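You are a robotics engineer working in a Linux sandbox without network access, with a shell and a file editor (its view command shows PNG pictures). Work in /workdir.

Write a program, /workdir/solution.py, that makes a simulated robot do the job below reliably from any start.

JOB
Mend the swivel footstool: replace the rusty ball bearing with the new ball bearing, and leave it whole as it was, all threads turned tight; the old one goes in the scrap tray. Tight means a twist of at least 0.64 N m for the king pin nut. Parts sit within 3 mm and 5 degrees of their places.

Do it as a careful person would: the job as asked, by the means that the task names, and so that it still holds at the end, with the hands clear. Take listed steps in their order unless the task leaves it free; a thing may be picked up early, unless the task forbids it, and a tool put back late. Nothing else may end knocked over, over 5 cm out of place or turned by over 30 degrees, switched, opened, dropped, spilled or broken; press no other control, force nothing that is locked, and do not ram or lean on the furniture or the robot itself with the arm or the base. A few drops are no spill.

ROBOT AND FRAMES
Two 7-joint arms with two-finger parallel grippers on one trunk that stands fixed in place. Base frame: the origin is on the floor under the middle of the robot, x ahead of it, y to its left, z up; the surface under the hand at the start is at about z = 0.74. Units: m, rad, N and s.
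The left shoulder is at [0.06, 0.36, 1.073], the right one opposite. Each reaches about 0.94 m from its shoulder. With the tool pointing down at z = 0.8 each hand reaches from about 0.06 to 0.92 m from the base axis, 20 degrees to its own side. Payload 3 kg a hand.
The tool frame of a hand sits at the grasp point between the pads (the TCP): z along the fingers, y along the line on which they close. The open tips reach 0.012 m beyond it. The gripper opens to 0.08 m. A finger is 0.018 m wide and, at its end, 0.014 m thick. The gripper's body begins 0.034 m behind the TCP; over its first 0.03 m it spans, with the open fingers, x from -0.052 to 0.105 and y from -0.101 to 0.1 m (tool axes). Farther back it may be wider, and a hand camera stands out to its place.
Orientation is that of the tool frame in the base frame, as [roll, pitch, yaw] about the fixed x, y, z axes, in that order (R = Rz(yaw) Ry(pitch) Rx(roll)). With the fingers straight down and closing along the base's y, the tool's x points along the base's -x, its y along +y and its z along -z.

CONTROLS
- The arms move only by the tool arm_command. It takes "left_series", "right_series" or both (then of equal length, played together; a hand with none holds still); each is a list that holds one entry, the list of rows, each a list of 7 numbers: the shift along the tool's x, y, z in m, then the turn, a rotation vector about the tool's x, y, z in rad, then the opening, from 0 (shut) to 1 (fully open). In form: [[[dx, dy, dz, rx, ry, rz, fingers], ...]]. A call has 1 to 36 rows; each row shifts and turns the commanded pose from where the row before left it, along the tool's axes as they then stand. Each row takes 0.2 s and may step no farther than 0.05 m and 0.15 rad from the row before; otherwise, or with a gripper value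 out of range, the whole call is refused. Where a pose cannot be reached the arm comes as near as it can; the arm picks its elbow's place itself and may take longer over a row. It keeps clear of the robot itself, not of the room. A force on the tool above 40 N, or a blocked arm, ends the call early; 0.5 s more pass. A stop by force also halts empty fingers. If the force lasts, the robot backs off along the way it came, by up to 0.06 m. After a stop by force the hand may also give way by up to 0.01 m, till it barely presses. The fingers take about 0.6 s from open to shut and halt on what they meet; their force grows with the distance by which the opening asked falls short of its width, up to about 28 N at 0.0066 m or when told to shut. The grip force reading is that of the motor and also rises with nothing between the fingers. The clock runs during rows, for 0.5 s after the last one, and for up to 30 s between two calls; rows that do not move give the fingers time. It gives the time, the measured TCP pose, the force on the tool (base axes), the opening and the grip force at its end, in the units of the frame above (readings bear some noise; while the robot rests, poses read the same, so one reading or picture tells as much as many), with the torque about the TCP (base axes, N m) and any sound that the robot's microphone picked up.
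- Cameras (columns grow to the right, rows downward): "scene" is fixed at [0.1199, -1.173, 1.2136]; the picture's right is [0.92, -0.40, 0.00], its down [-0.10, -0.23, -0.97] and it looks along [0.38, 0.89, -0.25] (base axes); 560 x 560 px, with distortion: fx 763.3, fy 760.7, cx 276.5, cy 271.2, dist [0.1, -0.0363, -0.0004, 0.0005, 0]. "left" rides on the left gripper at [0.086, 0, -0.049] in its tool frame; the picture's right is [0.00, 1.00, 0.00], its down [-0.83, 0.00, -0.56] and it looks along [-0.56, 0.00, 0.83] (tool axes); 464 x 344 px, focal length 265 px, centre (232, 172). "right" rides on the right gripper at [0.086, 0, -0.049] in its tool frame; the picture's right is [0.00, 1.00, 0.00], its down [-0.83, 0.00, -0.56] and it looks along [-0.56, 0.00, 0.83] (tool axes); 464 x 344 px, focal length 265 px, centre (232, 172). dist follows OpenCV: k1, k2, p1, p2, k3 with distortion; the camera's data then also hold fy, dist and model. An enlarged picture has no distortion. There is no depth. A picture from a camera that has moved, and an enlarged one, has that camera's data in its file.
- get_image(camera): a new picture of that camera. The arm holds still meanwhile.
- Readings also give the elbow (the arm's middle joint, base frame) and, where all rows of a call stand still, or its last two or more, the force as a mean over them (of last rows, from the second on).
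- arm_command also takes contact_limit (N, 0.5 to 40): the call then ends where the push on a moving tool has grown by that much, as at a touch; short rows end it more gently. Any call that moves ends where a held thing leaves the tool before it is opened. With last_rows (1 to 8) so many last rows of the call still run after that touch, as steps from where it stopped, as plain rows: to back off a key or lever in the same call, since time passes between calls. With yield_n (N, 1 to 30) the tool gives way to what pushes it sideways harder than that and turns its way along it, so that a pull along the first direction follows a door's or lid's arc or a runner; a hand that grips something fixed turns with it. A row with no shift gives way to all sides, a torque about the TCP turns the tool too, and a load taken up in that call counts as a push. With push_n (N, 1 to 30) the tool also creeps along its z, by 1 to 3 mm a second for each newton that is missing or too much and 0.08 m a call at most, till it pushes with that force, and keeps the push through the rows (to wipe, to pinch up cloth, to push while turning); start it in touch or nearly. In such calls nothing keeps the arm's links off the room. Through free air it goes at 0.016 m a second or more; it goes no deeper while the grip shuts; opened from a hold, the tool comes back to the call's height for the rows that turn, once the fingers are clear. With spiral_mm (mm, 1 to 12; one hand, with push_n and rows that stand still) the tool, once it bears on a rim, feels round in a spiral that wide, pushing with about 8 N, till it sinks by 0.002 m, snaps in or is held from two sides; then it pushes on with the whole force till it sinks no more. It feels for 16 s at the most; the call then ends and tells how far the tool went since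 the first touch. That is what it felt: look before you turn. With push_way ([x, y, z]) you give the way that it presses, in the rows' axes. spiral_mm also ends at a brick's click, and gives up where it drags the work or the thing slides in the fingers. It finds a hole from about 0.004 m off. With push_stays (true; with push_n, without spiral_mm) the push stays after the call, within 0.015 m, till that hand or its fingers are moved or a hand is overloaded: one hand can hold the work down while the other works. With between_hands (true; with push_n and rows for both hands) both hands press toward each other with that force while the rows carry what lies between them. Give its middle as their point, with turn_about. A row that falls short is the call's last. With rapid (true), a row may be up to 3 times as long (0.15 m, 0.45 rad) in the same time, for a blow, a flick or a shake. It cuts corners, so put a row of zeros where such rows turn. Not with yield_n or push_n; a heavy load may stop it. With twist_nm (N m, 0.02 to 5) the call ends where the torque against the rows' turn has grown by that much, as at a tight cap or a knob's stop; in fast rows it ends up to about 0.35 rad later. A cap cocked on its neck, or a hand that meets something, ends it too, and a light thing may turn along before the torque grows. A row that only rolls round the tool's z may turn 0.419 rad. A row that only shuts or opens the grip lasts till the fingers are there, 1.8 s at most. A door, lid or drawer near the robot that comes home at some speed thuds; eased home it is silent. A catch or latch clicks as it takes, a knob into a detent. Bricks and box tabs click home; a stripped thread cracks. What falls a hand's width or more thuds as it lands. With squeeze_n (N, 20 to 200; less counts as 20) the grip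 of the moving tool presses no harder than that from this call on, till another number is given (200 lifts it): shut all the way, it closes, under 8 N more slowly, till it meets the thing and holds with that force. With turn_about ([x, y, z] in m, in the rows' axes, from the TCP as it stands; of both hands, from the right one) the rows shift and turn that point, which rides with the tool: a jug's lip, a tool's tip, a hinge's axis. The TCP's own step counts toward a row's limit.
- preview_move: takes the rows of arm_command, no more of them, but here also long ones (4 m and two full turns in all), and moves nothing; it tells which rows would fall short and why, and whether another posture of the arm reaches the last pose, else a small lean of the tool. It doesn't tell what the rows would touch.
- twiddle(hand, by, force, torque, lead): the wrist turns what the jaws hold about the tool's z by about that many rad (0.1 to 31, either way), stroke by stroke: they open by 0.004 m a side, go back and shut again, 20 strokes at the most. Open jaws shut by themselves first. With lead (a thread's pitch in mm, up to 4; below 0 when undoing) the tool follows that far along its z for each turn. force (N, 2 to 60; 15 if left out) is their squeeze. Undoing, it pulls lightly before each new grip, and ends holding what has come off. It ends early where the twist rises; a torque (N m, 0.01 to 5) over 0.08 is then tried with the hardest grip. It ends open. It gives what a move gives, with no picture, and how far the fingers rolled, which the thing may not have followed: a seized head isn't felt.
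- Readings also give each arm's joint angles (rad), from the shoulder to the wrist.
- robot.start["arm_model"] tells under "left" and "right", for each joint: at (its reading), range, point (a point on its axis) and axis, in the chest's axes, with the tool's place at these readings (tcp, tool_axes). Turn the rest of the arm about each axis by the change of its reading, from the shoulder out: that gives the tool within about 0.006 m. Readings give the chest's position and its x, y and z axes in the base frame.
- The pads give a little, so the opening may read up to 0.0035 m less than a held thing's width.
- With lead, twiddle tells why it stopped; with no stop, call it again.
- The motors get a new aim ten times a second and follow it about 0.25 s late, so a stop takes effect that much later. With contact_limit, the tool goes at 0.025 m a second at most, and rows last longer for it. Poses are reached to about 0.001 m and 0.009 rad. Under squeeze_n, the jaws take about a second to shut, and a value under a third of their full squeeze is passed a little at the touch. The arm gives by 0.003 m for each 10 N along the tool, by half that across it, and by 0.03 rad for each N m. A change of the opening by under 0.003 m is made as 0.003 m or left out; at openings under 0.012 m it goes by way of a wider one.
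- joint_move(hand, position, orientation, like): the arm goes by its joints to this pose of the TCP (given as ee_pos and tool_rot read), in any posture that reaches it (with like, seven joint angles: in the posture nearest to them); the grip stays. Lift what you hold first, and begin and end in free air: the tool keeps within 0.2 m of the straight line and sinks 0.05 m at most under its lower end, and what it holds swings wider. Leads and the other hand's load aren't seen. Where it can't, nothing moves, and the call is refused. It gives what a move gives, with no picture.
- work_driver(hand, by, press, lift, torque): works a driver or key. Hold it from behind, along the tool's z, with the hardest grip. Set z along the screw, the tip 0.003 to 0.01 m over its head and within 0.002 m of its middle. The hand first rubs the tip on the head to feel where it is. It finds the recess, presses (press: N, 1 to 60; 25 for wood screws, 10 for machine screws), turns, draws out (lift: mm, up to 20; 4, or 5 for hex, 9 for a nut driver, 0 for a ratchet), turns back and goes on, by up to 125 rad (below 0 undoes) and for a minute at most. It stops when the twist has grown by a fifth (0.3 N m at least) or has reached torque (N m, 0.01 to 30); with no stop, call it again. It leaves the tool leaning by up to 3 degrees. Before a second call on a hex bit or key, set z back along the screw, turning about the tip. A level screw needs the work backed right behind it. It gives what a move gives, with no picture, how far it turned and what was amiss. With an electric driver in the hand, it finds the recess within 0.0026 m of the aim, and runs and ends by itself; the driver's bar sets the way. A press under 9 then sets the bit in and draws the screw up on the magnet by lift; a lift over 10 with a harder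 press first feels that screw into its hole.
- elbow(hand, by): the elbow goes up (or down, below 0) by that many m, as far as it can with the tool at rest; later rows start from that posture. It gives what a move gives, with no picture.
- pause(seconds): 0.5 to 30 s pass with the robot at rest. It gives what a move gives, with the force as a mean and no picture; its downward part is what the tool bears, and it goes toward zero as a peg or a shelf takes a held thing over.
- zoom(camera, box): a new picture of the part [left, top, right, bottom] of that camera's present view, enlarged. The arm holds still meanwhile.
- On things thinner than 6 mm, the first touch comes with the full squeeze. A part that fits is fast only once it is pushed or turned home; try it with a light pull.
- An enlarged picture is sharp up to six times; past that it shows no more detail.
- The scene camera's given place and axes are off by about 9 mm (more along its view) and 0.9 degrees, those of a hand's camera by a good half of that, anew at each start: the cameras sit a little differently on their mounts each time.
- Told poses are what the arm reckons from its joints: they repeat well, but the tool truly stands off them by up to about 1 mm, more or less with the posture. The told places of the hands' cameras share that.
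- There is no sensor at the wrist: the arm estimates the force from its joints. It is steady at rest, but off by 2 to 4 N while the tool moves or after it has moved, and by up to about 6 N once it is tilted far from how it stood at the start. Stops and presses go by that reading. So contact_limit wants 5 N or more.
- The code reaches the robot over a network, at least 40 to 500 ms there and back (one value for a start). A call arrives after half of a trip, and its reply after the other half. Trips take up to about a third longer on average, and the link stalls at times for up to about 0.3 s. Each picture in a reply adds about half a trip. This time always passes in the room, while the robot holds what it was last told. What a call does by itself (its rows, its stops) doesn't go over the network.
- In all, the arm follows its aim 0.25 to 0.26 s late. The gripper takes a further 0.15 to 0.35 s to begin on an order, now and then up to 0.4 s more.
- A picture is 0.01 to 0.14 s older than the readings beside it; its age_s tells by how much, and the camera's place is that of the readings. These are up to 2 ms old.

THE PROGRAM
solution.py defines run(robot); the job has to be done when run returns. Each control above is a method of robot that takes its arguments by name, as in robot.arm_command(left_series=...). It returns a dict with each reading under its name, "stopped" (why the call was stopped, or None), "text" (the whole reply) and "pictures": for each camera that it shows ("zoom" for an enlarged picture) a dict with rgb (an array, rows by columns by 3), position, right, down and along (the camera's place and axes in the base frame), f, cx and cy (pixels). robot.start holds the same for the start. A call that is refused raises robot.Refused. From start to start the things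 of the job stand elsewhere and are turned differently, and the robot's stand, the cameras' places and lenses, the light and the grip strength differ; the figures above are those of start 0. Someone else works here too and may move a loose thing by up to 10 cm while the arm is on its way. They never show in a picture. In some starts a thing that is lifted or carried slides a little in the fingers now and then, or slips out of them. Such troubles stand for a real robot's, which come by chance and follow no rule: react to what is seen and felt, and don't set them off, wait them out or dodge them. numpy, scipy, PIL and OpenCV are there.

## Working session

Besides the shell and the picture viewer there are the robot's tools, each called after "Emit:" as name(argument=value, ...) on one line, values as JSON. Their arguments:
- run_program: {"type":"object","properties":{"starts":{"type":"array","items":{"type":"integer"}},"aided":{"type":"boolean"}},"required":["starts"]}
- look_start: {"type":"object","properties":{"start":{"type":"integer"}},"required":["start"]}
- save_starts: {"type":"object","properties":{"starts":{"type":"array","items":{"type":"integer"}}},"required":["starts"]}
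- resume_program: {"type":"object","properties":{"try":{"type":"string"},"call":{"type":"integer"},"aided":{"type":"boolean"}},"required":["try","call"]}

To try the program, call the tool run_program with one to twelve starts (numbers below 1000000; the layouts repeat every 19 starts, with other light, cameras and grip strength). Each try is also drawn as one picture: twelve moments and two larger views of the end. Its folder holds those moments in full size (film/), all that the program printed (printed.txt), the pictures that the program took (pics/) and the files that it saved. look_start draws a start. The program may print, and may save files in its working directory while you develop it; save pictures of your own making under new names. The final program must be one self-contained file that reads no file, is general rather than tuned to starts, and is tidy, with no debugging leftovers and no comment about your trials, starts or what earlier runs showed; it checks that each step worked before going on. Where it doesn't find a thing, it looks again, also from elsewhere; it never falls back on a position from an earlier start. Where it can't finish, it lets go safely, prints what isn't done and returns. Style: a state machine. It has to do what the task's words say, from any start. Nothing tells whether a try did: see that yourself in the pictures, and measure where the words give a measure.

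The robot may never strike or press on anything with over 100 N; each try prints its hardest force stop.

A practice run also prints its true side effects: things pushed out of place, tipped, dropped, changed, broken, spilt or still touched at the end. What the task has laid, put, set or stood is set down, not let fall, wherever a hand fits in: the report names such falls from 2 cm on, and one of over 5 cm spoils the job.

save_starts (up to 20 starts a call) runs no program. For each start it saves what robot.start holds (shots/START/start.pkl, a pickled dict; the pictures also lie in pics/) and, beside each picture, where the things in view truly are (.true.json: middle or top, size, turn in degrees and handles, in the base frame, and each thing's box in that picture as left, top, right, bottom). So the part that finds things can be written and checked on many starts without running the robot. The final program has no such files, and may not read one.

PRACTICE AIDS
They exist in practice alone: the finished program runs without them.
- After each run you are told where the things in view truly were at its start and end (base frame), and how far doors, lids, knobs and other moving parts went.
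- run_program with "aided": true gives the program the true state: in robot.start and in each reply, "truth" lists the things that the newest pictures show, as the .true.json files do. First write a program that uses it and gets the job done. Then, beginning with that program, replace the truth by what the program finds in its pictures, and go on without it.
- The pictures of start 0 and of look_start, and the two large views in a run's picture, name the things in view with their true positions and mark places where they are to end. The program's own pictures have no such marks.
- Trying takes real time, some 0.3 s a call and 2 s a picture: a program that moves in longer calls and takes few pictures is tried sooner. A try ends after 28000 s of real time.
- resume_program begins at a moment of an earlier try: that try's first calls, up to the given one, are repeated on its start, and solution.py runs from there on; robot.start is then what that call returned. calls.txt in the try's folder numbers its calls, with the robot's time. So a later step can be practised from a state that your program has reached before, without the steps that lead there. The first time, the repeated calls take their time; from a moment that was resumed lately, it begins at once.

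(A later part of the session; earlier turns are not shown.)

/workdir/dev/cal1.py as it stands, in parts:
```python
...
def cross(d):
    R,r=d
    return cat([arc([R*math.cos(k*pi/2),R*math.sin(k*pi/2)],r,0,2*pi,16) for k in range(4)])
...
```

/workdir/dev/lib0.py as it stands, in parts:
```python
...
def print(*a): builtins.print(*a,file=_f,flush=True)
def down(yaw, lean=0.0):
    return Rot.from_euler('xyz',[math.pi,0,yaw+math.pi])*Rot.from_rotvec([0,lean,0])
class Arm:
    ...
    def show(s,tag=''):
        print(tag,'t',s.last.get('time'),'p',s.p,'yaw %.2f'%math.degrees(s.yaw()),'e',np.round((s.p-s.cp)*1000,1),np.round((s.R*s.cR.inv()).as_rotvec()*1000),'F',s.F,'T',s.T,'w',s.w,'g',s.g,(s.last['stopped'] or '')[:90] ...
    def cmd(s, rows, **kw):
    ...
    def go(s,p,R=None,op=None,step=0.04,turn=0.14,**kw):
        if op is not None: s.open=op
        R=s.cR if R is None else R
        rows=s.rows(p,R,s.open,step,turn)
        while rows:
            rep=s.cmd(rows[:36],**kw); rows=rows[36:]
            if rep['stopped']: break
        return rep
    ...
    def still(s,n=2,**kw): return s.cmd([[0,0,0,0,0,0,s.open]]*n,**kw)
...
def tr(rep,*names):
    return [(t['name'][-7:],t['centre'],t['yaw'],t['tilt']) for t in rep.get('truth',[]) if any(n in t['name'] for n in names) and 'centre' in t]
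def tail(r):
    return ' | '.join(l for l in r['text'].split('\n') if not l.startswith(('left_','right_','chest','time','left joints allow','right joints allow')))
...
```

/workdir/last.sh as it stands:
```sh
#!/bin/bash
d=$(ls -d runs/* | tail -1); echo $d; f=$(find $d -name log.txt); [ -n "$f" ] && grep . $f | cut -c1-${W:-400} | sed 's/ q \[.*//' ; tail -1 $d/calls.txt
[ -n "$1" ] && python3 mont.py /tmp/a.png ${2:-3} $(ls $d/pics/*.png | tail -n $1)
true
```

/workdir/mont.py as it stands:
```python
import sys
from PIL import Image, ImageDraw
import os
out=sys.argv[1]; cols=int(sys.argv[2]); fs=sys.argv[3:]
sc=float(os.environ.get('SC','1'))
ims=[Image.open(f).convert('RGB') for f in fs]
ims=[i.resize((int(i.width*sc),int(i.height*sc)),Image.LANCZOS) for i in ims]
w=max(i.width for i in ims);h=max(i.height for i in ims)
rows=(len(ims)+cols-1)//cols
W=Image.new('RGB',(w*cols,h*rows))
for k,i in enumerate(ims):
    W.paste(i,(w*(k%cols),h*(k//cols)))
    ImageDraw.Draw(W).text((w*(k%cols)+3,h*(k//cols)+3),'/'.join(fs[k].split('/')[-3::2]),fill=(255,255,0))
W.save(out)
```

```bash
cd /workdir; cat dev/vt.py dev/fit0.py; cat runs/014_start3/log.txt; cat runs/014_start3/calls.txt | tail -40
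```

```text
import numpy as np, json, cv2, math
from PIL import Image
def load(path):
    p=json.load(open(path.replace('.png','.json')))
    p={k:(np.array(v) if isinstance(v,list) else v) for k,v in p.items()}
    p['rgb']=np.array(Image.open(path).convert('RGB')); return p
def proj(p,X):
    d=np.asarray(X,float)-p['position']; z=d@p['along']
    x=d@p['right']/z; y=d@p['down']/z
    if 'dist' in p:
        k1,k2,p1,p2,k3=p['dist']; r2=x*x+y*y; k=1+k1*r2+k2*r2*r2+k3*r2**3
        x,y=x*k+2*p1*x*y+p2*(r2+2*x*x), y*k+p1*(r2+2*y*y)+2*p2*x*y
    return np.stack([p['cx']+p['f']*x,p['cy']+p.get('fy',p['f'])*y],-1)
def rect(p,c,yaw,half,res):
    n=int(round(2*half/res)); a=(np.arange(n)-(n-1)/2)*res
    U,V=np.meshgrid(a,-a)
    cs,sn=math.cos(yaw),math.sin(yaw)
    X=np.stack([c[0]+U*cs-V*sn,c[1]+U*sn+V*cs,np.full_like(U,c[2])],-1)
    uv=proj(p,X).astype(np.float32)-0.5
    return cv2.remap(p['rgb'],uv[...,0],uv[...,1],cv2.INTER_CUBIC)
def grid(im,res,step=0.01):
    im=im.copy(); n=im.shape[0]
    k=int(n*res/2/step)
    for i in range(-k,k+1):
        for j in range(-k,k+1):
            cv2.circle(im,(int(round((n-1)/2+i*step/res)),int(round((n-1)/2+j*step/res))),1,(255,0,255) if (i and j) else (0,255,0),-1)
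    return im
import numpy as np, cv2, math, glob, json
from scipy.spatial.transform import Rotation as Rot
from scipy.optimize import least_squares
from scipy.ndimage import gaussian_filter1d
from vt import load
from PIL import Image
np.set_printoptions(precision=3, suppress=True, linewidth=200)
class V:
    def __init__(s,p):
        s.rgb=p['rgb']; s.im=s.rgb.astype(np.float32); s.pos=np.array(p['position'],float)
        U,_,Wt=np.linalg.svd(np.stack([p['right'],p['down'],p['along']],1)); s.ax=U@Wt
        s.f=p['f']; s.c=np.array([p['cx'],p['cy']])
        cam=np.array([[0,-0.8262,-0.5634],[1,0,0],[0,-0.5634,0.8262]])
        s.tR=s.ax@cam.T; s.tp=s.pos-s.tR@np.array([0.086,0,-0.049])
    def cam(s,m): return s.pos+s.ax@m[:3], s.ax@Rot.from_rotvec(m[3:6]).as_matrix()
    def proj(s,X,m):
        p,A=s.cam(m); d=(X-p)@A
        k=1+(m[6] if len(m)>6 else 0)
        return s.c+s.f*k*d[...,:2]/d[...,2:]
    def edges(s,X,Xo,m,r,ch=None):
        """X: points, Xo: points a hair outward. ch: channel weights, falling outward."""
        a=s.proj(X,m); t=s.proj(Xo,m)-a; t/=np.linalg.norm(t,axis=1,keepdims=True); n=np.stack([t[:,1],-t[:,0]],1)
        off=np.arange(-r-3,r+3.01,0.5)
        P=a[:,None,None]+off[None,:,None,None]*n[:,None,None]+np.array([-1.5,0,1.5])[None,None,:,None]*t[:,None,None]-0.5
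        h,w=s.im.shape[:2]; ok=((a>2)&(a<[w-2,h-2])).all(1)
        P=P.astype(np.float32).reshape(len(a),-1,2)
        prof=cv2.remap(s.im,P[...,0],P[...,1],cv2.INTER_LINEAR,borderMode=cv2.BORDER_REPLICATE).reshape(len(a),len(off),3,3).mean(2)
        g=gaussian_filter1d(prof,1.5,axis=1,order=1)*2
        g=np.linalg.norm(g,axis=2)/1.7 if ch is None else g@np.array(ch)
        wgt=np.exp(-0.5*(off/(r*0.9))**2)*(np.abs(off)<=r)
        pk=(g>=np.roll(g,1,1))&(g>=np.roll(g,-1,1))
        k=np.clip(np.argmax(g*wgt*pk,1),1,len(off)-2); i=np.arange(len(a))
        y0,y1,y2=g[i,k-1],g[i,k],g[i,k+1]
        d=off[k]+0.5*np.clip(0.5*(y0-y2)/np.minimum(y0-2*y1+y2,-1e-6),-1,1)
        ok&=(y1>2)&(np.abs(d)<=r)
        return a+d[:,None]*n,n,ok
def poly(pts,n):
    pts=np.array(pts,float); out=[];T=[]
    for a,b in zip(pts[:-1],pts[1:]):
        for u in (np.arange(n)+0.5)/n*0.8+0.1: out.append(a+u*(b-a)); T.append((b-a)/np.linalg.norm(b-a))
    return np.array(out),np.array(T)
def arc(c,r,a0,a1,n):
    a=a0+(a1-a0)*(np.arange(n)+0.5)/n; sg=np.sign(a1-a0)
    return np.stack([c[0]+r*np.cos(a),c[1]+r*np.sin(a),0*a+(c[2] if len(c)>2 else 0)],1),sg*np.stack([-np.sin(a),np.cos(a),0*a],1)
def cat(l): return np.vstack([a for a,b in l]),np.vstack([b for a,b in l])
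def place(P,q): return P@Rot.from_euler('z',q[3]).as_matrix().T+q[:3]
def draw(v,X,m,tg=None,sc=2):
    im=cv2.resize(v.rgb,None,fx=sc,fy=sc,interpolation=cv2.INTER_CUBIC)
    for u in v.proj(X,m): cv2.circle(im,(int(u[0]*sc),int(u[1]*sc)),1,(0,255,0),-1)
    return im
R t 142.5 p [0.4267 0.1964 0.9051] yaw 56.37 e [ 0.5 -0.3  0.1] [-3.  0. -5.] F [-0.3 -0.8  0. ] T [ 0.16 -0.1   0.05] w 0.0 g 22.7 
[0.909, 0.45, 0.059, 2.112, -0.173, 0.084, 0.141]
R t 145.5 p [0.4921 0.2961 0.8004] yaw 56.88 e [-0.  -0.9  0.4] [ 0. -2.  4.] F [-0.9 -0.5  0.1] T [ 0.21 -0.12 -0.01] w 0.0 g 22.6 
R touch t 147.6 p [0.4921 0.2964 0.7825] yaw 56.77 e [0. 0. 0.] [0. 0. 0.] F [ 0.5 -1.2  0.1] T [0.27 0.08 0.12] w 0.0 g 23.5 stopped in row 1 (right hand): the force on the tool changed by as much as was asked; the 
R press t 148.7 p [0.4923 0.2967 0.7824] yaw 56.83 e [0.2 0.3 1.9] [ 3. -2.  1.] F [-0.5 -2.3  3.6] T [0.21 0.06 0.14] w 0.0 g 22.4 
R press t 150.0 p [0.4929 0.2966 0.7822] yaw 56.77 e [0. 0. 0.] [0. 0. 0.] F [ 1.5 -1.   0.3] T [0.16 0.09 0.16] w 0.0101 g 0.0 stopped in row 1 (right hand): the force on the tool passed its limit at 40 N (the reading
R press t 151.1 p [0.4925 0.2969 0.7822] yaw 56.77 e [-0.4  0.3  2. ] [ 2. -1.  0.] F [ 0.3 -2.2  3.8] T [0.28 0.15 0.13] w 0.0 g 0.1 
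R press t 152.2 p [0.4926 0.2971 0.7822] yaw 56.77 e [-0.3  0.5  4. ] [ 2. -1.  0.] F [-0.7 -3.5  7.1] T [0.26 0.17 0.15] w 0.0 g 0.1 
 t 156.7 p [0.6308 0.3646 0.8912] yaw 66.10 e [-1.4 -0.7  1.6] [10. -0.  8.] F [-0.3 -0.3 -0.4] T [-0.01 -0.08  0.16] w 0.018 g 28.7 
[-21.05  -0.83  -0.  ]
[-21.36   0.04  -0.4 ]
in t 159.9 p [0.6295 0.3452 0.8908] yaw 65.98 e [-0.9 -0.2  1.2] [10. -0.  6.] F [ 0.2  1.9 -0.9] T [-0.22 -0.1   0.03] w 0.018 g 29.3 
[-1.67  0.29 -0.4 ]
tq -0.06[0.2, -3.0, 6.5] t 163.1 p [0.6275 0.3459 0.8906] yaw 68.33 e [-0.4 -0.4  1. ] [10. -0.  7.] F [ 0.4  0.2 -1. ] T [-0.08 -0.14  0.04] w 0.018 g 29.3 
tq -0.06[-0.4, -3.1, 6.9] t 164.2 p [0.6248 0.3467 0.8912] yaw 70.62 e [-0.5 -0.4  1.6] [10.  0.  7.] F [ 0.8 -0.4  0.9] T [ 0.1  -0.16  0.07] w 0.018 g 28.8 
tq -0.07[-0.3, -2.9, 6.7] t 165.3 p [0.6219 0.3473 0.8913] yaw 72.80 e [-0.8 -0.5  1.7] [12.  0.  5.] F [ 0.8 -0.5 -1.6] T [ 0.05 -0.05  0.06] w 0.018 g 28.7 
tq -0.14[-0.2, -2.9, 6.8] t 166.4 p [0.6194 0.3481 0.8911] yaw 75.09 e [-0.7 -0.3  1.5] [11.  3.  5.] F [ 1.5 -0.3 -1.2] T [0.02 0.02 0.03] w 0.018 g 28.9 
tq -0.11[-0.2, -3.3, 6.7] t 167.4 p [0.6172 0.3488 0.8915] yaw 77.50 e [-0.3 -0.1  1.9] [11.  3.  7.] F [ 1.4  0.4 -0.6] T [-0.06 -0.03  0.04] w 0.018 g 28.9 
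[('ol base', [0.607, 0.282, 0.812], -8.0, 0), ('t cross', [0.608, 0.282, 0.871], 3.0, 0), ('pin nut', [0.607, 0.282, 0.88], -8.0, 0)]
tq -0.08[0.3, -2.9, 6.5] t 169.2 p [0.6139 0.3486 0.8915] yaw 79.91 e [-0.9 -0.7  1.9] [10.  2.  9.] F [ 1.1 -0.2 -0.9] T [-0.04 -0.03  0.05] w 0.018 g 28.9 
tq -0.15[-0.1, -3.0, 6.5] t 170.2 p [0.6119 0.3491 0.8914] yaw 81.91 e [-0.2 -0.5  1.8] [11.  2.  4.] F [ 1.7  0.2 -0.5] T [0.02 0.04 0.02] w 0.018 g 29.1 
tq -0.10[-0.4, -3.3, 6.9] t 171.4 p [0.609  0.3496 0.8917] yaw 84.32 e [-0.5 -0.2  2.1] [12.  2.  6.] F [0.8 0.1 0.1] T [0.   0.05 0.  ] w 0.018 g 29.0 
tq -0.08[-0.2, -3.0, 6.7] t 172.4 p [0.6063 0.3492 0.892 ] yaw 86.72 e [-0.5 -0.7  2.4] [12.  3.  8.] F [ 0.7  0.4 -1. ] T [0.01 0.01 0.01] w 0.018 g 29.0 
tq -0.08[-0.3, -3.1, 6.9] t 173.5 p [0.6044 0.3489 0.8918] yaw 88.67 e [ 0.3 -1.   2.2] [12.  3.  2.] F [ 0.6  0.  -1.7] T [0.1  0.07 0.  ] w 0.018 g 28.5 
[('ol base', [0.607, 0.282, 0.812], -8.0, 0), ('t cross', [0.607, 0.282, 0.871], 7.0, 0), ('pin nut', [0.607, 0.282, 0.88], -8.0, 0)]
tq -0.06[-0.3, -3.0, 6.6] t 175.2 p [0.6012 0.3489 0.8917] yaw 91.08 e [-0.2 -0.8  2.1] [12.  3.  4.] F [ 0.7  0.5 -0.6] T [0.04 0.09 0.02] w 0.018 g 29.0 
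tq -0.10[-0.4, -3.1, 6.9] t 176.3 p [0.5981 0.3484 0.8917] yaw 93.36 e [-0.6 -1.1  2.1] [14. -5.  4.] F [ 1.3  0.  -1. ] T [0.1  0.05 0.02] w 0.018 g 28.6 
tq -0.11[-0.3, -3.2, 6.6] t 177.4 p [0.5955 0.3481 0.8915] yaw 95.61 e [-0.5 -1.   1.9] [9. 4. 3.] F [ 1.2 -0.5  0.5] T [ 0.09  0.03 -0.01] w 0.018 g 29.1 
tq -0.04[-0.2, -3.1, 6.7] t 178.5 p [0.5934 0.348  0.8917] yaw 98.01 e [ 0.  -0.7  2.1] [8. 5. 5.] F [ 1.   0.1 -0.7] T [0.06 0.1  0.05] w 0.018 g 28.7 
tq -0.01[-0.1, -2.9, 6.6] t 179.6 p [0.5901 0.3475 0.8916] yaw 100.30 e [-0.7 -0.6  2. ] [10. -4.  5.] F [ 0.8  0.5 -0.8] T [0.02 0.07 0.07] w 0.018 g 29.1 
[('ol base', [0.607, 0.282, 0.812], -8.0, 0), ('t cross', [0.607, 0.282, 0.871], 7.0, 0), ('pin nut', [0.607, 0.282, 0.88], -8.0, 0)]
tq 0.00[-0.2, -3.0, 6.7] t 181.3 p [0.5876 0.3474 0.8914] yaw 102.70 e [-0.6 -0.   1.8] [11. -3.  7.] F [ 1.3  0.  -1.4] T [0.03 0.13 0.1 ] w 0.018 g 28.9 
tq 0.03[0.0, -3.0, 6.6] t 182.4 p [0.5854 0.3463 0.8913] yaw 104.88 e [-0.2 -0.3  1.7] [ 9. -3.  5.] F [ 0.3 -0.6 -0.2] T [0.04 0.05 0.05] w 0.018 g 29.1 
tq -0.06[-0.3, -2.7, 6.7] t 183.5 p [0.5822 0.3445 0.8907] yaw 107.12 e [-0.8 -1.3  1.1] [10. -3.  4.] F [ 1.1  0.8 -1.8] T [-0.13  0.1   0.03] w 0.018 g 29.1 
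tq -0.01[0.0, -2.7, 6.6] t 184.6 p [0.5795 0.344  0.8903] yaw 109.41 e [-1.  -0.8  0.7] [10. -2.  4.] F [ 0.7 -0.1 -2. ] T [-0.05  0.11  0.03] w 0.018 g 29.5 
tq -0.01[0.0, -2.7, 6.5] t 185.6 p [0.5776 0.343  0.8906] yaw 111.82 e [-0.5 -0.7  1. ] [ 9. -3.  6.] F [ 0.1  1.3 -1.2] T [-0.19  0.01  0.03] w 0.018 g 29.4 
[('ol base', [0.607, 0.282, 0.812], -8.0, 0), ('t cross', [0.607, 0.282, 0.871], 7.0, 0), ('pin nut', [0.607, 0.282, 0.88], -8.0, 0)]
87 137.5 s arm_command
88 142.5 s arm_command
89 142.9 s get_image
90 145.5 s arm_command
91 147.6 s arm_command
92 148.7 s arm_command
93 150.0 s arm_command
94 151.1 s arm_command
95 152.2 s arm_command
96 155.4 s arm_command
97 156.7 s arm_command
98 157.8 s arm_command
99 159.9 s arm_command
100 160.2 s zoom
101 161.9 s arm_command
102 163.1 s arm_command
103 164.2 s arm_command
104 165.3 s arm_command
105 166.4 s arm_command
106 167.4 s arm_command
107 167.8 s zoom
108 169.2 s arm_command
109 170.2 s arm_command
110 171.4 s arm_command
111 172.4 s arm_command
112 173.5 s arm_command
113 173.9 s zoom
114 175.2 s arm_command
115 176.3 s arm_command
116 177.4 s arm_command
117 178.5 s arm_command
118 179.6 s arm_command
119 180.0 s zoom
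120 181.3 s arm_command
121 182.4 s arm_command
122 183.5 s arm_command
123 184.6 s arm_command
124 185.6 s arm_command
125 186.0 s zoom
126 186.6 s get_image
```

```bash
cd /workdir; cat > dev/e1.py <<'EOF'
def run(robot):
    L=Arm(robot,'left'); H=Arm(robot,'right')
    N=np.array([0.6058,0.2825,0.8835]); th=math.radians(262.5); J=np.array([0.0653,-0.0037,0.0071]); a=math.radians(16.85)
    u=np.array([math.cos(th),math.sin(th),0]); v=np.array([-u[1],u[0],0])
    R=down(th-a-math.pi)
    def at(back,z): return np.array([*(N-back*u)[:2],z])-R.apply(J)
    def rel():
        j=L.p+L.R.apply(J)-N; return np.round(np.array([j@u,j@v,j[2]])*1000,2)
    def z():
        r=robot.zoom(camera='left',box=[112,0,352,178]); print(tr(r,'nut','base','cross','spanner'))
    z()
    L.go([0.56,-0.02,0.95]); L.go(at(0.022,0.94),R); z()
    f=math.radians(172); P=np.array([0.606+0.115*math.cos(f),0.281+0.115*math.sin(f),0.785]); d=P-[0.06,-0.36,0]; az=math.atan2(d[1],d[0])
    RH=down(az,-0.5); back=np.array([math.cos(az),math.sin(az),0])
    H.go(P-0.12*back+[0,0,0.12],RH,op=0.06); H.show('R'); print(H.last['right_joint angles'])
    H.go(P+[0,0,0.015]); H.show('R')
    H.go(P-[0,0,0.015],contact_limit=6); H.show('R touch')
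    r=H.still(10,push_n=25,push_stays=True,push_way=list(H.R.inv().apply([0,0,-1]))); H.show('push'); print(tail(r))
    z()
    L.go(at(0.022,0.8825),R,contact_limit=5); L.still(); L.show(); print(rel()); z()
    for i in range(4):
        e=rel()
        if abs(e[1])<0.2: break
        L.go(L.cp-v*e[1]/1000); print(rel())
    L.go(L.cp+0.02*u,contact_limit=8,step=0.004); L.show('in'); print(rel())
    z()
    L.still(3); F0=L.F.copy();T0=L.T.copy()
    piv=L.R.inv().apply(N-L.p); piv[2]=0
    for i in range(20):
        r=L.cmd([[0,0,0,0,0,-0.04,0]],turn_about=list(piv))
        tq=(L.T-T0+np.cross(L.p-N,L.F-F0))[2]
        L.show('tq %.2f'%tq+str(r['right_contact_force']))
        if i%5==4: z()
        if abs(tq)>3: break
    robot.get_image(camera='scene')
EOF
cat dev/lib0.py dev/e1.py > solution.py
```

```text
(no output)
```

Emit:
resume_program(try="011_start3", call=85, aided=true)

```text
start 3: the program ran to its end; ended at 189 s after 44 calls; force stops 1, the hardest at 40 N; side effects: swivel spanner is still touched; picture: runs/015_start3/film.png
truly, at the start (base frame, m): footstool base middle [0.606, 0.281, 0.812], turned -8.0 degrees; new ball bearing middle [0.717, 0.013, 0.745], turned -103.0 degrees; seat cross middle [0.606, 0.281, 0.871], turned -8.0 degrees; round wooden seat middle [0.606, 0.281, 0.886], turned -8.0 degrees; swivel scrap top [0.711, -0.14, 0.744], turned -92.0 degrees; spanner middle [0.587, -0.025, 0.745], turned -109.0 degrees; scrap tray middle [0.711, -0.14, 0.752], turned -92.0 degrees
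truly, at the end (base frame, m): footstool base middle [0.607, 0.281, 0.812], turned -8.0 degrees; new ball bearing middle [0.717, 0.013, 0.745], turned -103.0 degrees; bearing ring middle [0.607, 0.281, 0.862], turned -8.0 degrees; seat cross middle [0.607, 0.281, 0.871], turned -8.0 degrees; round wooden seat middle [0.687, 0.581, 0.763], turned -8.0 degrees; king pin nut middle [0.607, 0.281, 0.88], turned -8.0 degrees; spanner middle [0.558, 0.381, 0.881], turned -67.0 degrees
```

```bash
cd /workdir; SC=0.7 W=250 ./last.sh 10 4
```

```text
runs/015_start3
[('ol base', [0.606, 0.281, 0.812], -8.0, 0), ('spanner', [0.588, -0.025, 0.774], -108.0, 1)]
[('ol base', [0.606, 0.281, 0.812], -8.0, 0), ('t cross', [0.606, 0.281, 0.871], -8.0, 0), ('pin nut', [0.606, 0.281, 0.88], -8.0, 0), ('spanner', [0.643, 0.388, 0.94], -113.0, 1)]
R t 144.1 p [0.4259 0.1965 0.9045] yaw 56.72 e [-0.3 -0.2 -0.5] [-1. -3.  1.] F [ 1.4 -1.2 -0.1] T [0.23 0.08 0.16] w 0.0054 g 0.1 
[0.915, 0.452, 0.056, 2.115, -0.164, 0.075, 0.127]
R t 146.6 p [0.4917 0.2963 0.8003] yaw 56.71 e [-0.4 -0.7  0.3] [ 1. -4.  1.] F [ 1.  -1.3 -0.2] T [0.35 0.01 0.21] w 0.0054 g 0.0 
R touch t 148.7 p [0.4916 0.2962 0.7821] yaw 56.77 e [0. 0. 0.] [0. 0. 0.] F [ 0.7 -2.   1.2] T [ 0.2  -0.04  0.17] w 0.0054 g 0.1 stopped in row 1 (right hand): the force on the tool changed by as much as was asked; the 
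push t 150.1 p [0.4926 0.2967 0.7823] yaw 56.68 e [0. 0. 0.] [0. 0. 0.] F [-11.5 -18.   21.2] T [0.18 0.19 0.1 ] w 0.0054 g 0.1 stopped in row 3 (right hand): the force on the tool passed its limit at 40 N (the reading
head pan, tilt: [0.143, 0.803] | stops so far: 1, the hardest at 40 N | stopped in row 3 (right hand): the force on the tool passed its limit at 40 N (the readings are from after the stop); the commanded pose is now the measured one
[('ol base', [0.607, 0.281, 0.812], -8.0, 0), ('t cross', [0.607, 0.281, 0.871], -8.0, 0), ('pin nut', [0.607, 0.281, 0.88], -8.0, 0), ('spanner', [0.643, 0.388, 0.94], -113.0, 1)]
 t 155.9 p [0.6316 0.3655 0.8907] yaw 65.98 e [-0.6  0.2  1.1] [6. 1. 6.] F [-0.2 -1.  -0.7] T [ 0.04 -0.12  0.08] w 0.018 g 29.1 
[-22.04  -0.29  -0.24]
[('ol base', [0.607, 0.281, 0.812], -8.0, 0), ('t cross', [0.607, 0.281, 0.871], -8.0, 0), ('pin nut', [0.607, 0.281, 0.88], -8.0, 0), ('spanner', [0.643, 0.389, 0.882], -113.0, 1)]
[-22.04  -0.29  -0.24]
[-22.04  -0.29  -0.24]
[-22.38   0.78  -0.84]
[-21.86  -0.16   0.66]
in t 162.5 p [0.6316 0.3621 0.8917] yaw 66.50 e [0. 0. 0.] [0. 0. 0.] F [ 1.2  1.1 -1.1] T [-0.03 -0.05  0.07] w 0.018 g 29.1 stopped in row 4 (left hand): the force on the tool changed by as much as was asked; the c
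[-18.57   0.74   0.5 ]
[('ol base', [0.607, 0.281, 0.812], -8.0, 0), ('t cross', [0.607, 0.281, 0.871], -8.0, 0), ('pin nut', [0.607, 0.281, 0.88], -8.0, 0), ('spanner', [0.643, 0.385, 0.883], -112.0, 1)]
tq 0.02[-0.3, -2.4, 0.5] t 165.6 p [0.6288 0.3627 0.8913] yaw 68.28 e [ 0.4 -0.4 -0.4] [ 0.  0. -9.] F [ 1.4  0.5 -1.8] T [ 0.04 -0.03  0.13] w 0.018 g 28.5 
tq -0.08[-0.1, -2.1, 0.8] t 166.7 p [0.6253 0.3633 0.8907] yaw 70.68 e [ 0.2 -0.6 -1. ] [-0.  1. -7.] F [ 2.4 -0.3 -0.7] T [0.19 0.11 0.13] w 0.018 g 28.8 
tq 0.02[-0.4, -2.4, 0.6] t 167.8 p [0.622  0.3642 0.8916] yaw 72.69 e [ 0.2 -0.4 -0.1] [ -2.   2. -12.] F [ 0.8  0.2 -1.5] T [0.03 0.06 0.08] w 0.018 g 28.8 
tq 0.04[-0.3, -2.4, 0.6] t 168.9 p [0.6191 0.3651 0.8913] yaw 74.92 e [ 0.6 -0.  -0.4] [ -3.   4. -13.] F [ 0.4 -0.4 -1.5] T [0.03 0.01 0.08] w 0.018 g 29.0 
tq -0.09[-0.3, -2.4, 0.6] t 170.0 p [0.6154 0.3654 0.8914] yaw 77.27 e [ 0.2 -0.2 -0.3] [ -6.   5. -12.] F [ 1.8 -0.5 -1.8] T [0.07 0.14 0.06] w 0.018 g 28.5 
[('ol base', [0.607, 0.281, 0.812], -8.0, 0), ('t cross', [0.607, 0.281, 0.871], -8.0, 0), ('pin nut', [0.607, 0.281, 0.88], -8.0, 0), ('spanner', [0.622, 0.391, 0.882], -102.0, 1)]
tq -0.02[-0.2, -1.8, 0.8] t 171.7 p [0.6112 0.3659 0.8911] yaw 79.62 e [-0.7  0.  -0.6] [ -5.  -2. -11.] F [ 1.   0.7 -1.5] T [-0.15  0.02  0.05] w 0.018 g 29.5 
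tq -0.00[-0.3, -2.4, 0.8] t 172.8 p [0.6081 0.3658 0.8908] yaw 82.02 e [-0.4 -0.2 -0.9] [-5. -2. -9.] F [ 0.5  0.1 -1.2] T [-0.02 -0.05  0.03] w 0.018 g 29.1 
tq 0.02[-0.1, -2.1, 0.5] t 173.8 p [0.6048 0.3655 0.8906] yaw 84.32 e [-0.4 -0.5 -1.1] [-7. -2. -9.] F [ 0.7  0.  -0.8] T [-0.03  0.01  0.07] w 0.018 g 29.1 
tq 0.04[0.6, -2.0, 0.9] t 174.9 p [0.601  0.366  0.8908] yaw 86.72 e [-0.8  0.1 -0.9] [-7.  1. -7.] F [ 0.8  0.4 -0.6] T [-0.1   0.07  0.09] w 0.018 g 28.5 
tq 0.10[0.0, -2.5, 0.6] t 176.0 p [0.5983 0.3659 0.8907] yaw 89.01 e [-0.2  0.2 -1. ] [-3. -0. -7.] F [-0.1 -0.2 -1.9] T [-0.02 -0.09  0.07] w 0.018 g 28.9 
[('ol base', [0.607, 0.281, 0.812], -8.0, 0), ('t cross', [0.607, 0.281, 0.871], -8.0, 0), ('pin nut', [0.607, 0.281, 0.88], -8.0, 0), ('spanner', [0.6, 0.392, 0.882], -90.0, 0)]
tq -0.06[0.1, -2.4, 0.5] t 177.7 p [0.5951 0.3652 0.8908] yaw 90.96 e [-0.  -0.1 -0.9] [ -5.  -0. -13.] F [ 0.9  0.2 -1.7] T [-0.02  0.04  0.  ] w 0.018 g 29.1 
tq -0.06[0.2, -2.4, 0.6] t 178.8 p [0.5917 0.3644 0.8906] yaw 93.31 e [-0.1 -0.4 -1.1] [ -5.   1. -12.] F [ 1.1  0.3 -1.6] T [0.04 0.03 0.02] w 0.018 g 28.5 
tq 0.04[0.1, -2.4, 0.5] t 179.8 p [0.5882 0.364  0.8909] yaw 95.78 e [-0.3 -0.2 -0.8] [-6.  2. -9.] F [ 0.1  0.4 -0.9] T [ 0.01 -0.03  0.03] w 0.018 g 28.6 
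tq 0.12[0.1, -2.3, 0.7] t 180.9 p [0.5847 0.3639 0.8903] yaw 97.78 e [-0.5  0.5 -1.4] [ -7.   2. -14.] F [ 0.3 -0.7 -1.7] T [0.08 0.   0.11] w 0.018 g 29.0 
tq 0.05[0.0, -2.4, 0.6] t 182.1 p [0.5819 0.3624 0.8902] yaw 100.13 e [-0.1 -0.1 -1.5] [ -8.   2. -13.] F [ 0.1  0.6 -0.8] T [-0.14 -0.03  0.05] w 0.018 g 28.8 
[('ol base', [0.607, 0.281, 0.812], -8.0, 0), ('t cross', [0.607, 0.281, 0.871], -8.0, 0), ('pin nut', [0.607, 0.281, 0.88], -8.0, 0), ('spanner', [0.579, 0.388, 0.881], -79.0, 1)]
tq -0.08[0.7, -1.9, 0.1] t 183.8 p [0.5791 0.3615 0.8912] yaw 102.48 e [ 0.3  0.  -0.5] [ -1.   2. -12.] F [ 1.   0.8 -1.6] T [-0.15  0.03  0.  ] w 0.018 g 28.9 
tq 0.03[0.6, -2.0, 0.2] t 184.8 p [0.5755 0.3602 0.8912] yaw 104.89 e [-0.2 -0.1 -0.5] [ -3.   4. -10.] F [-0.2  0.6 -2.2] T [-0.12 -0.06  0.01] w 0.018 g 29.4 
tq -0.08[0.6, -1.9, 0.1] t 185.9 p [0.5723 0.359  0.8915] yaw 107.29 e [-0.3 -0.  -0.2] [-3.  4. -8.] F [ 0.8  0.8 -1.3] T [-0.14  0.04 -0.02] w 0.018 g 28.8 
tq -0.13[0.5, -1.9, 0.1] t 187.0 p [0.5693 0.3575 0.891 ] yaw 109.70 e [-0.2 -0.1 -0.6] [-6.  4. -6.] F [ 0.8  1.9 -1.5] T [-0.24  0.08 -0.02] w 0.018 g 28.9 
tq -0.13[0.5, -2.0, 0.1] t 188.1 p [0.5668 0.3561 0.8911] yaw 111.53 e [ 0.3 -0.  -0.5] [ -6.   6. -14.] F [ 0.6  1.1 -1.3] T [-0.11  0.05 -0.07] w 0.018 g 29.1 
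[('ol base', [0.607, 0.281, 0.812], -8.0, 0), ('t cross', [0.607, 0.281, 0.871], -8.0, 0), ('pin nut', [0.607, 0.281, 0.88], -8.0, 0), ('spanner', [0.558, 0.381, 0.882], -67.0, 1)]
129 189.1 s get_image
```

View /tmp/a.png

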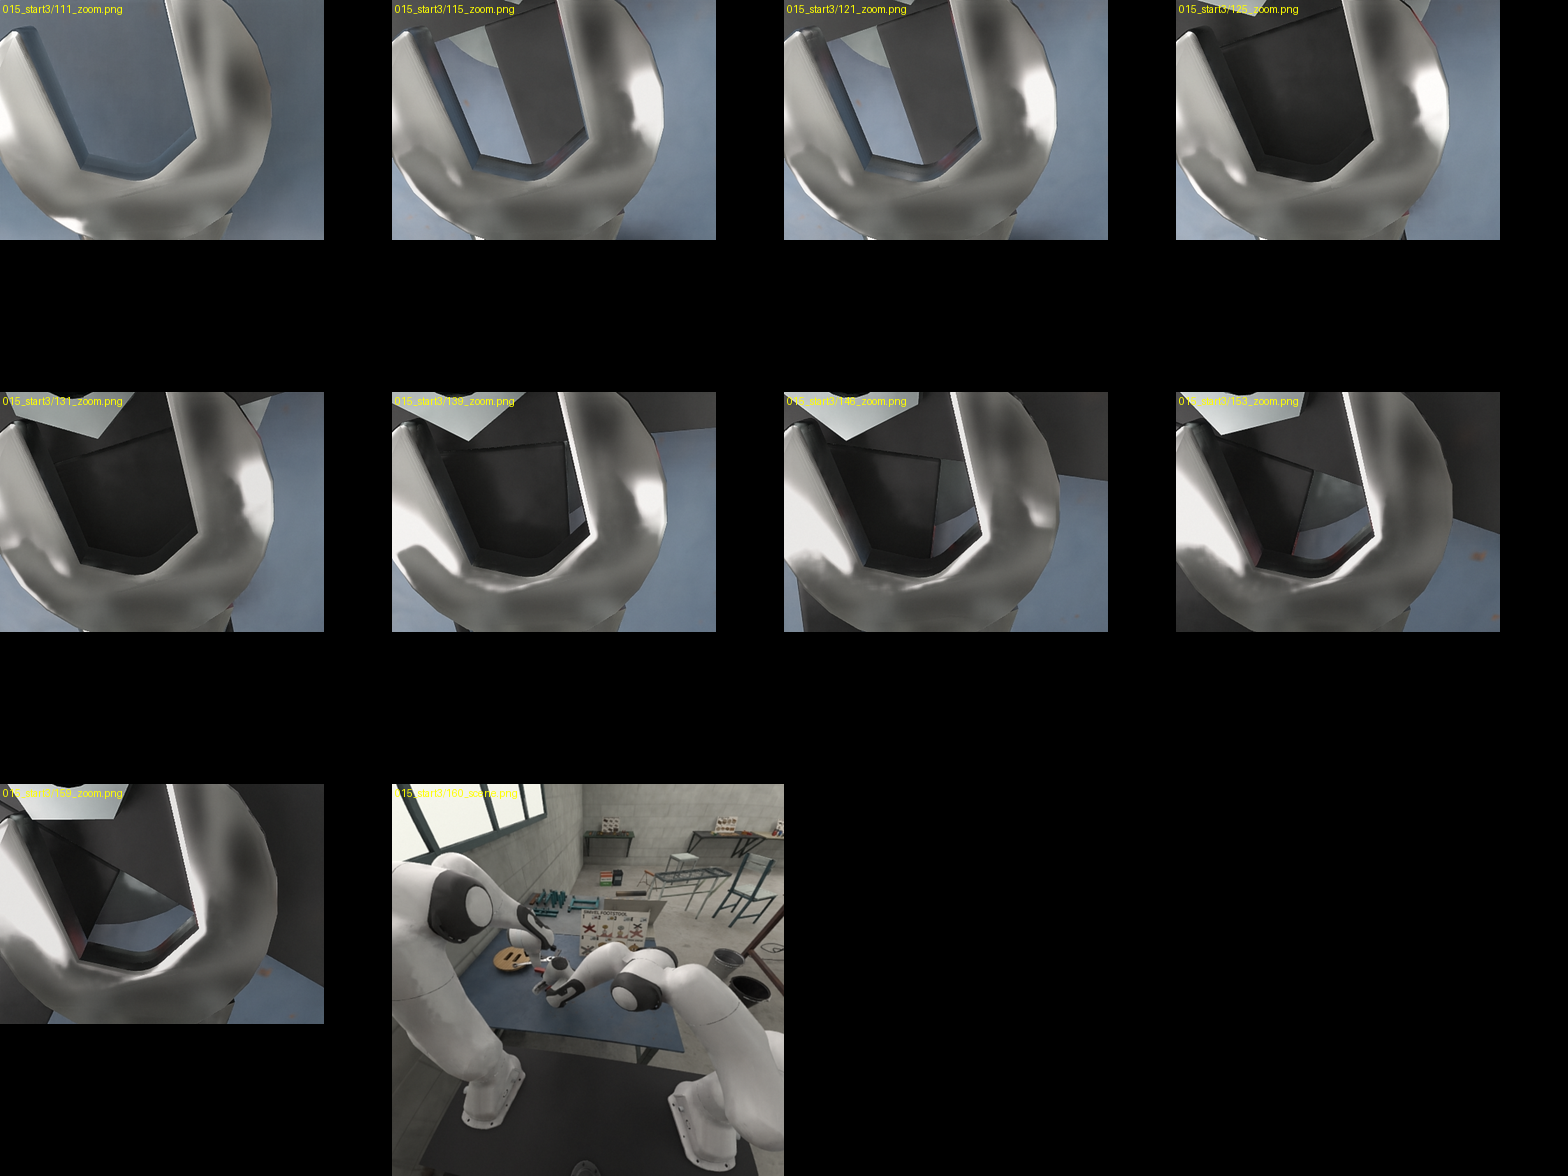

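```bash
cd /workdir; cat > dev/e1.py <<'EOF'
def run(robot):
    L=Arm(robot,'left'); H=Arm(robot,'right')
    N=np.array([0.6058,0.2825,0.8835]); th=math.radians(262.5); J=np.array([0.0653,-0.0037,0.0071]); a=math.radians(16.85)
    u=np.array([math.cos(th),math.sin(th),0]); v=np.array([-u[1],u[0],0])
    R=down(th-a-math.pi)
    def at(back,z): return np.array([*(N-back*u)[:2],z])-R.apply(J)
    def rel():
        j=L.p+L.R.apply(J)-N; return np.round(np.array([j@u,j@v,j[2]])*1000,2)
    def z():
        r=robot.zoom(camera='left',box=[112,0,352,178]); print(tr(r,'nut','base','cross','spanner'))
    L.go([0.56,-0.02,0.95]); L.go(at(0.022,0.94),R)
    f=math.radians(172); P=np.array([0.606+0.115*math.cos(f),0.281+0.115*math.sin(f),0.785]); d=P-[0.06,-0.36,0]; az=math.atan2(d[1],d[0])
    RH=down(az,-0.5); back=np.array([math.cos(az),math.sin(az),0])
    H.go(P-0.12*back+[0,0,0.12],RH,op=0.06); H.show('R'); print(H.last['right_joint angles'])
    H.go(P+[0,0,0.015]); H.show('R')
    robot.get_image(camera='right')
    H.go(P-[0,0,0.015],contact_limit=6); H.show('R touch')
    for i in range(7):
        r=H.go(H.cp-[0,0,0.002]); H.show('R press')
        if H.F[2]>22: break
    L.go(at(0.022,0.8825)+0.001*v,R,contact_limit=5); L.still(); L.show(); print(rel()); z()
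    def zig(n,adv,amp):
        rows=[]; y=0
        for i in range(n):
            y1=amp*(1 if i%2 else -1) if i<n-1 else 0
            rows+=[[*L.cR.inv().apply(u*adv/2+v*(y1-y)/2),0,0,0,0]]*2; y=y1
        return L.cmd(rows,contact_limit=10)
    zig(9,0.001,0.0015); L.show('zig'); print(rel()); z()
    L.go(L.cp+(-0.0015-rel()[0]/1000)*u,contact_limit=8,step=0.004); L.show('in'); print(rel())
    z()
    L.still(3); F0=L.F.copy();T0=L.T.copy()
    piv=L.R.inv().apply(N-L.p); piv[2]=0
    for i in range(20):
        r=L.cmd([[0,0,0,0,0,-0.04,0]],turn_about=list(piv))
        tq=(L.T-T0+np.cross(L.p-N,L.F-F0))[2]
        L.show('tq %.2f'%tq+str(r['right_contact_force']))
        if i%5==4: z()
        if abs(tq)>3: break
    robot.get_image(camera='scene')
EOF
cat dev/lib0.py dev/e1.py > solution.py
```

```text
(no output)
```

Emit:
resume_program(try="011_start3", call=85, aided=true)

```text
start 3: the program ran to its end; ended at 193 s after 46 calls; force stops 0; side effects: swivel foot is still touched; swivel spanner is still touched; picture: runs/016_start3/film.png
truly, at the start (base frame, m): footstool base middle [0.606, 0.281, 0.812], turned -8.0 degrees; new ball bearing middle [0.717, 0.013, 0.745], turned -103.0 degrees; seat cross middle [0.606, 0.281, 0.871], turned -8.0 degrees; round wooden seat middle [0.606, 0.281, 0.886], turned -8.0 degrees; swivel scrap top [0.711, -0.14, 0.744], turned -92.0 degrees; spanner middle [0.587, -0.025, 0.745], turned -109.0 degrees; scrap tray middle [0.711, -0.14, 0.752], turned -92.0 degrees
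truly, at the end (base frame, m): footstool base middle [0.606, 0.284, 0.812], turned -6.0 degrees; new ball bearing middle [0.717, 0.013, 0.745], turned -103.0 degrees; bearing ring middle [0.606, 0.284, 0.862], turned -6.0 degrees; seat cross middle [0.606, 0.284, 0.871], turned -6.0 degrees; round wooden seat middle [0.687, 0.581, 0.763], turned -8.0 degrees; king pin nut middle [0.606, 0.284, 0.88], turned 36.0 degrees; spanner middle [0.569, 0.37, 0.881], turned -67.0 degrees
```

```bash
cd /workdir; SC=0.6 W=200 ./last.sh 9 5
```

```text
runs/016_start3
R t 141.8 p [0.4269 0.1977 0.9061] yaw 56.72 e [0.7 1.  1.1] [-1. -3.  1.] F [ 0.4 -2.6  0.3] T [ 0.26 -0.06  0.06] w 0.0054 g 0.0 
[0.915, 0.452, 0.058, 2.11, -0.168, 0.08, 0.133]
R t 144.2 p [0.492  0.2961 0.8002] yaw 56.60 e [-0.1 -0.9  0.2] [-1. -3. -1.] F [ 0.8 -0.9  0.1] T [ 0.25 -0.12  0.18] w 0.0054 g 0.1 
R touch t 146.8 p [0.4925 0.2963 0.7822] yaw 56.60 e [0. 0. 0.] [0. 0. 0.] F [ 0.3 -1.4  1.3] T [0.26 0.02 0.21] w 0.0054 g 0.1 stopped in row 1 (right hand): the force on the tool changed by as much 
R press t 147.9 p [0.4925 0.2964 0.7822] yaw 56.60 e [0.  0.1 2. ] [ 2. -1. -0.] F [-0.4 -2.5  4.4] T [0.26 0.04 0.22] w 0.0054 g 0.0 
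R press t 149.0 p [0.4925 0.2965 0.7822] yaw 56.60 e [0.  0.2 4. ] [ 4. -3. -0.] F [ 1.3 -3.1  7.7] T [0.25 0.09 0.26] w 0.005 g 0.1 
R press t 150.1 p [0.4927 0.2968 0.7822] yaw 56.66 e [0.2 0.5 6. ] [ 5. -1.  1.] F [-0.9 -4.5 11.3] T [0.18 0.11 0.27] w 0.0054 g 0.0 
SHORT head pan, tilt: [0.143, 0.803]
R press t 151.2 p [0.4927 0.2968 0.7822] yaw 56.65 e [0. 0. 0.] [0. 0. 0.] F [ 0.1 -3.3 13.8] T [0.2  0.1  0.27] w 0.0054 g 0.1 
R press t 152.3 p [0.4927 0.2968 0.7822] yaw 56.65 e [0. 0. 2.] [0. 0. 0.] F [-0.6 -4.4 16.9] T [0.18 0.12 0.26] w 0.0054 g 0.1 
R press t 153.4 p [0.4927 0.2968 0.7822] yaw 56.65 e [0. 0. 4.] [ 1. -1.  0.] F [-1.3 -5.7 20.1] T [0.15 0.14 0.25] w 0.0054 g 0.1 
R press t 154.4 p [0.4927 0.2968 0.7822] yaw 56.65 e [0. 0. 6.] [ 1. -1.  0.] F [-2.2 -7.  23.2] T [0.14 0.16 0.26] w 0.0054 g 0.0 
 t 158.9 p [0.6316 0.3646 0.8914] yaw 66.10 e [-1.6 -0.6  1.8] [10. -0.  8.] F [ 1.6 -0.1 -1.5] T [-0.05  0.08  0.09] w 0.018 g 28.9 
[-21.15  -0.03   0.2 ]
[('ol base', [0.606, 0.281, 0.812], -8.0, 0), ('t cross', [0.606, 0.281, 0.871], -8.0, 0), ('pin nut', [0.606, 0.281, 0.88], -8.0, 0), ('spanner', [0.643, 0.388, 0.883], -113.0, 1)]
zig t 164.1 p [0.6316 0.3568 0.8911] yaw 66.33 e [-0.4  0.5  1.5] [ 9. -2. 12.] F [ 1.2  1.1 -1.1] T [-0.13 -0.13  0.16] w 0.018 g 29.1 
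[-13.35   1.25  -0.09]
[('ol base', [0.606, 0.281, 0.812], -8.0, 0), ('t cross', [0.606, 0.281, 0.871], -8.0, 0), ('pin nut', [0.606, 0.281, 0.88], -8.0, 0), ('spanner', [0.643, 0.38, 0.882], -113.0, 1)]
in t 166.1 p [0.6299 0.344  0.8905] yaw 66.21 e [-0.6 -0.5  0.9] [10. -0. 10.] F [ 0.7  1.2 -2.6] T [-0.17 -0.1   0.19] w 0.0184 g 28.9 
[-0.47  1.1  -0.7 ]
[('ol base', [0.606, 0.281, 0.812], -8.0, 0), ('t cross', [0.606, 0.281, 0.871], -8.0, 0), ('pin nut', [0.606, 0.281, 0.88], -8.0, 0), ('spanner', [0.641, 0.368, 0.882], -113.0, 1)]
tq -0.14[-2.0, -6.7, 23.1] t 169.2 p [0.6276 0.3457 0.8904] yaw 68.45 e [-0.4  0.2  0.8] [ 9. -2.  9.] F [ 3.2 -0.4 -1.1] T [-0.06 -0.03  0.23] w 0.018 g 28.8 
tq -0.78[-2.3, -6.7, 23.3] t 170.4 p [0.6265 0.3462 0.8905] yaw 70.10 e [ 1.  -0.1  0.9] [10. -7. -2.] F [ 7.  -0.6 -2.2] T [ 0.02 -0.18 -0.16] w 0.0184 g 28.8 
tq -1.16[-2.4, -6.6, 23.7] t 171.5 p [0.6254 0.3478 0.8909] yaw 72.00 e [2.5 0.8 1.3] [14. -4. -9.] F [11.4  0.8 -3.6] T [ 0.09 -0.22 -0.27] w 0.0184 g 28.7 
tq -1.40[-2.5, -6.3, 23.4] t 172.5 p [0.6231 0.3494 0.8909] yaw 74.63 e [2.7 1.7 1.3] [12. -9. -3.] F [14.1  2.7 -4.1] T [ 0.22 -0.19 -0.35] w 0.0187 g 29.1 
tq -1.38[-2.7, -6.3, 23.4] t 173.6 p [0.621  0.3501 0.8912] yaw 76.58 e [3.2 1.9 1.6] [14. -9. -9.] F [12.9  2.9 -3.9] T [ 0.17 -0.26 -0.4 ] w 0.0187 g 28.8 
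[('ol base', [0.607, 0.284, 0.812], -6.0, 0), ('t cross', [0.606, 0.284, 0.871], -6.0, 0), ('pin nut', [0.606, 0.284, 0.88], -2.0, 0), ('spanner', [0.629, 0.375, 0.883], -105.0, 1)]
tq -1.40[-2.8, -6.6, 23.3] t 175.2 p [0.6179 0.3508 0.8914] yaw 79.10 e [2.8 2.2 1.8] [13. -9. -5.] F [12.5  4.5 -4.7] T [ 0.21 -0.26 -0.45] w 0.0187 g 29.0 
tq -1.38[-3.0, -7.0, 23.8] t 176.5 p [0.6152 0.351  0.8915] yaw 81.50 e [2.7 2.  1.9] [16. -7. -3.] F [13.   5.6 -4.5] T [ 0.21 -0.11 -0.4 ] w 0.0187 g 29.5 
tq -1.23[-2.8, -6.7, 23.5] t 177.6 p [0.6124 0.3516 0.8915] yaw 83.68 e [2.5 2.4 1.9] [13. -8. -5.] F [12.6  5.4 -4.3] T [ 0.14 -0.16 -0.25] w 0.0187 g 28.7 
tq -0.99[-2.9, -6.8, 23.7] t 178.6 p [0.6089 0.3517 0.8917] yaw 86.32 e [1.7 2.4 2.1] [14. -6.  1.] F [10.2  4.9 -2.7] T [ 0.21 -0.12 -0.16] w 0.0184 g 28.9 
tq -0.80[-2.6, -6.2, 23.6] t 179.7 p [0.606  0.3518 0.8911] yaw 88.73 e [1.5 2.5 1.5] [ 7. -4.  3.] F [ 8.5  6.  -1.6] T [ 0.11 -0.11 -0.08] w 0.0184 g 28.6 
[('ol base', [0.606, 0.284, 0.812], -6.0, 0), ('t cross', [0.606, 0.284, 0.871], -6.0, 0), ('pin nut', [0.606, 0.284, 0.88], 10.0, 0), ('spanner', [0.609, 0.378, 0.883], -92.0, 1)]
tq -0.62[-2.6, -6.3, 23.2] t 181.3 p [0.6032 0.3517 0.8916] yaw 90.90 e [1.3 2.5 2. ] [14. -6.  1.] F [ 6.   6.  -1.6] T [ 0.13 -0.01 -0.06] w 0.0184 g 29.5 
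tq -0.52[-2.4, -6.2, 23.1] t 182.4 p [0.5995 0.3514 0.8915] yaw 93.48 e [0.3 2.4 1.9] [12. -1.  6.] F [ 5.1  4.5 -1.9] T [ 0.19 -0.05 -0.02] w 0.0184 g 29.2 
tq -0.41[-2.8, -6.7, 23.4] t 183.6 p [0.5967 0.3512 0.8914] yaw 95.71 e [0.1 2.5 1.8] [14. -3.  5.] F [ 4.4  5.8 -2.5] T [0.   0.03 0.07] w 0.0184 g 28.8 
tq -0.24[-2.3, -6.5, 23.2] t 184.7 p [0.5932 0.3506 0.891 ] yaw 98.30 e [-0.8  2.4  1.4] [13.  0. 10.] F [ 2.7  6.5 -2. ] T [0.08 0.05 0.14] w 0.0184 g 29.2 
tq -0.17[-2.1, -6.2, 23.3] t 185.9 p [0.5904 0.3491 0.8906] yaw 100.59 e [-1.   1.4  1. ] [10. -3. 10.] F [ 1.   4.8 -1.7] T [-0.01  0.07  0.09] w 0.018 g 29.2 
[('ol base', [0.606, 0.284, 0.812], -6.0, 0), ('t cross', [0.606, 0.284, 0.871], -6.0, 0), ('pin nut', [0.606, 0.284, 0.88], 24.0, 0), ('spanner', [0.587, 0.375, 0.881], -78.0, 0)]
tq -0.06[-2.4, -6.0, 23.0] t 187.5 p [0.5882 0.3484 0.8904] yaw 102.76 e [-0.6  1.3  0.8] [ 8. -5.  8.] F [ 0.4  4.  -1.1] T [0.13 0.03 0.15] w 0.018 g 29.2 
tq -0.20[-2.5, -6.3, 23.3] t 188.6 p [0.5856 0.3474 0.8907] yaw 105.11 e [-0.6  1.   1.1] [11.  3.  9.] F [ 1.7  4.6 -2.5] T [0.08 0.15 0.11] w 0.0184 g 29.6 
tq -0.20[-2.6, -6.5, 23.6] t 189.7 p [0.5827 0.3466 0.8909] yaw 107.52 e [-1.   1.1  1.3] [16.  3. 11.] F [ 2.8  4.3 -3.6] T [0.11 0.16 0.19] w 0.0184 g 28.9 
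tq -0.19[-2.3, -6.0, 23.2] t 190.8 p [0.5799 0.3455 0.8905] yaw 109.98 e [-1.3  0.9  0.9] [14.  3. 14.] F [ 2.   4.6 -2.6] T [0.06 0.04 0.16] w 0.0184 g 29.3 
tq -0.15[-2.2, -6.0, 23.1] t 191.8 p [0.5783 0.3448 0.8909] yaw 111.82 e [-0.5  1.2  1.3] [12.  3.  6.] F [ 0.9  3.9 -2.6] T [0.07 0.11 0.12] w 0.0184 g 28.9 
[('ol base', [0.606, 0.284, 0.812], -6.0, 0), ('t cross', [0.606, 0.284, 0.871], -6.0, 0), ('pin nut', [0.606, 0.284, 0.88], 36.0, 0), ('spanner', [0.569, 0.37, 0.881], -67.0, 0)]
131 192.8 s get_image
```

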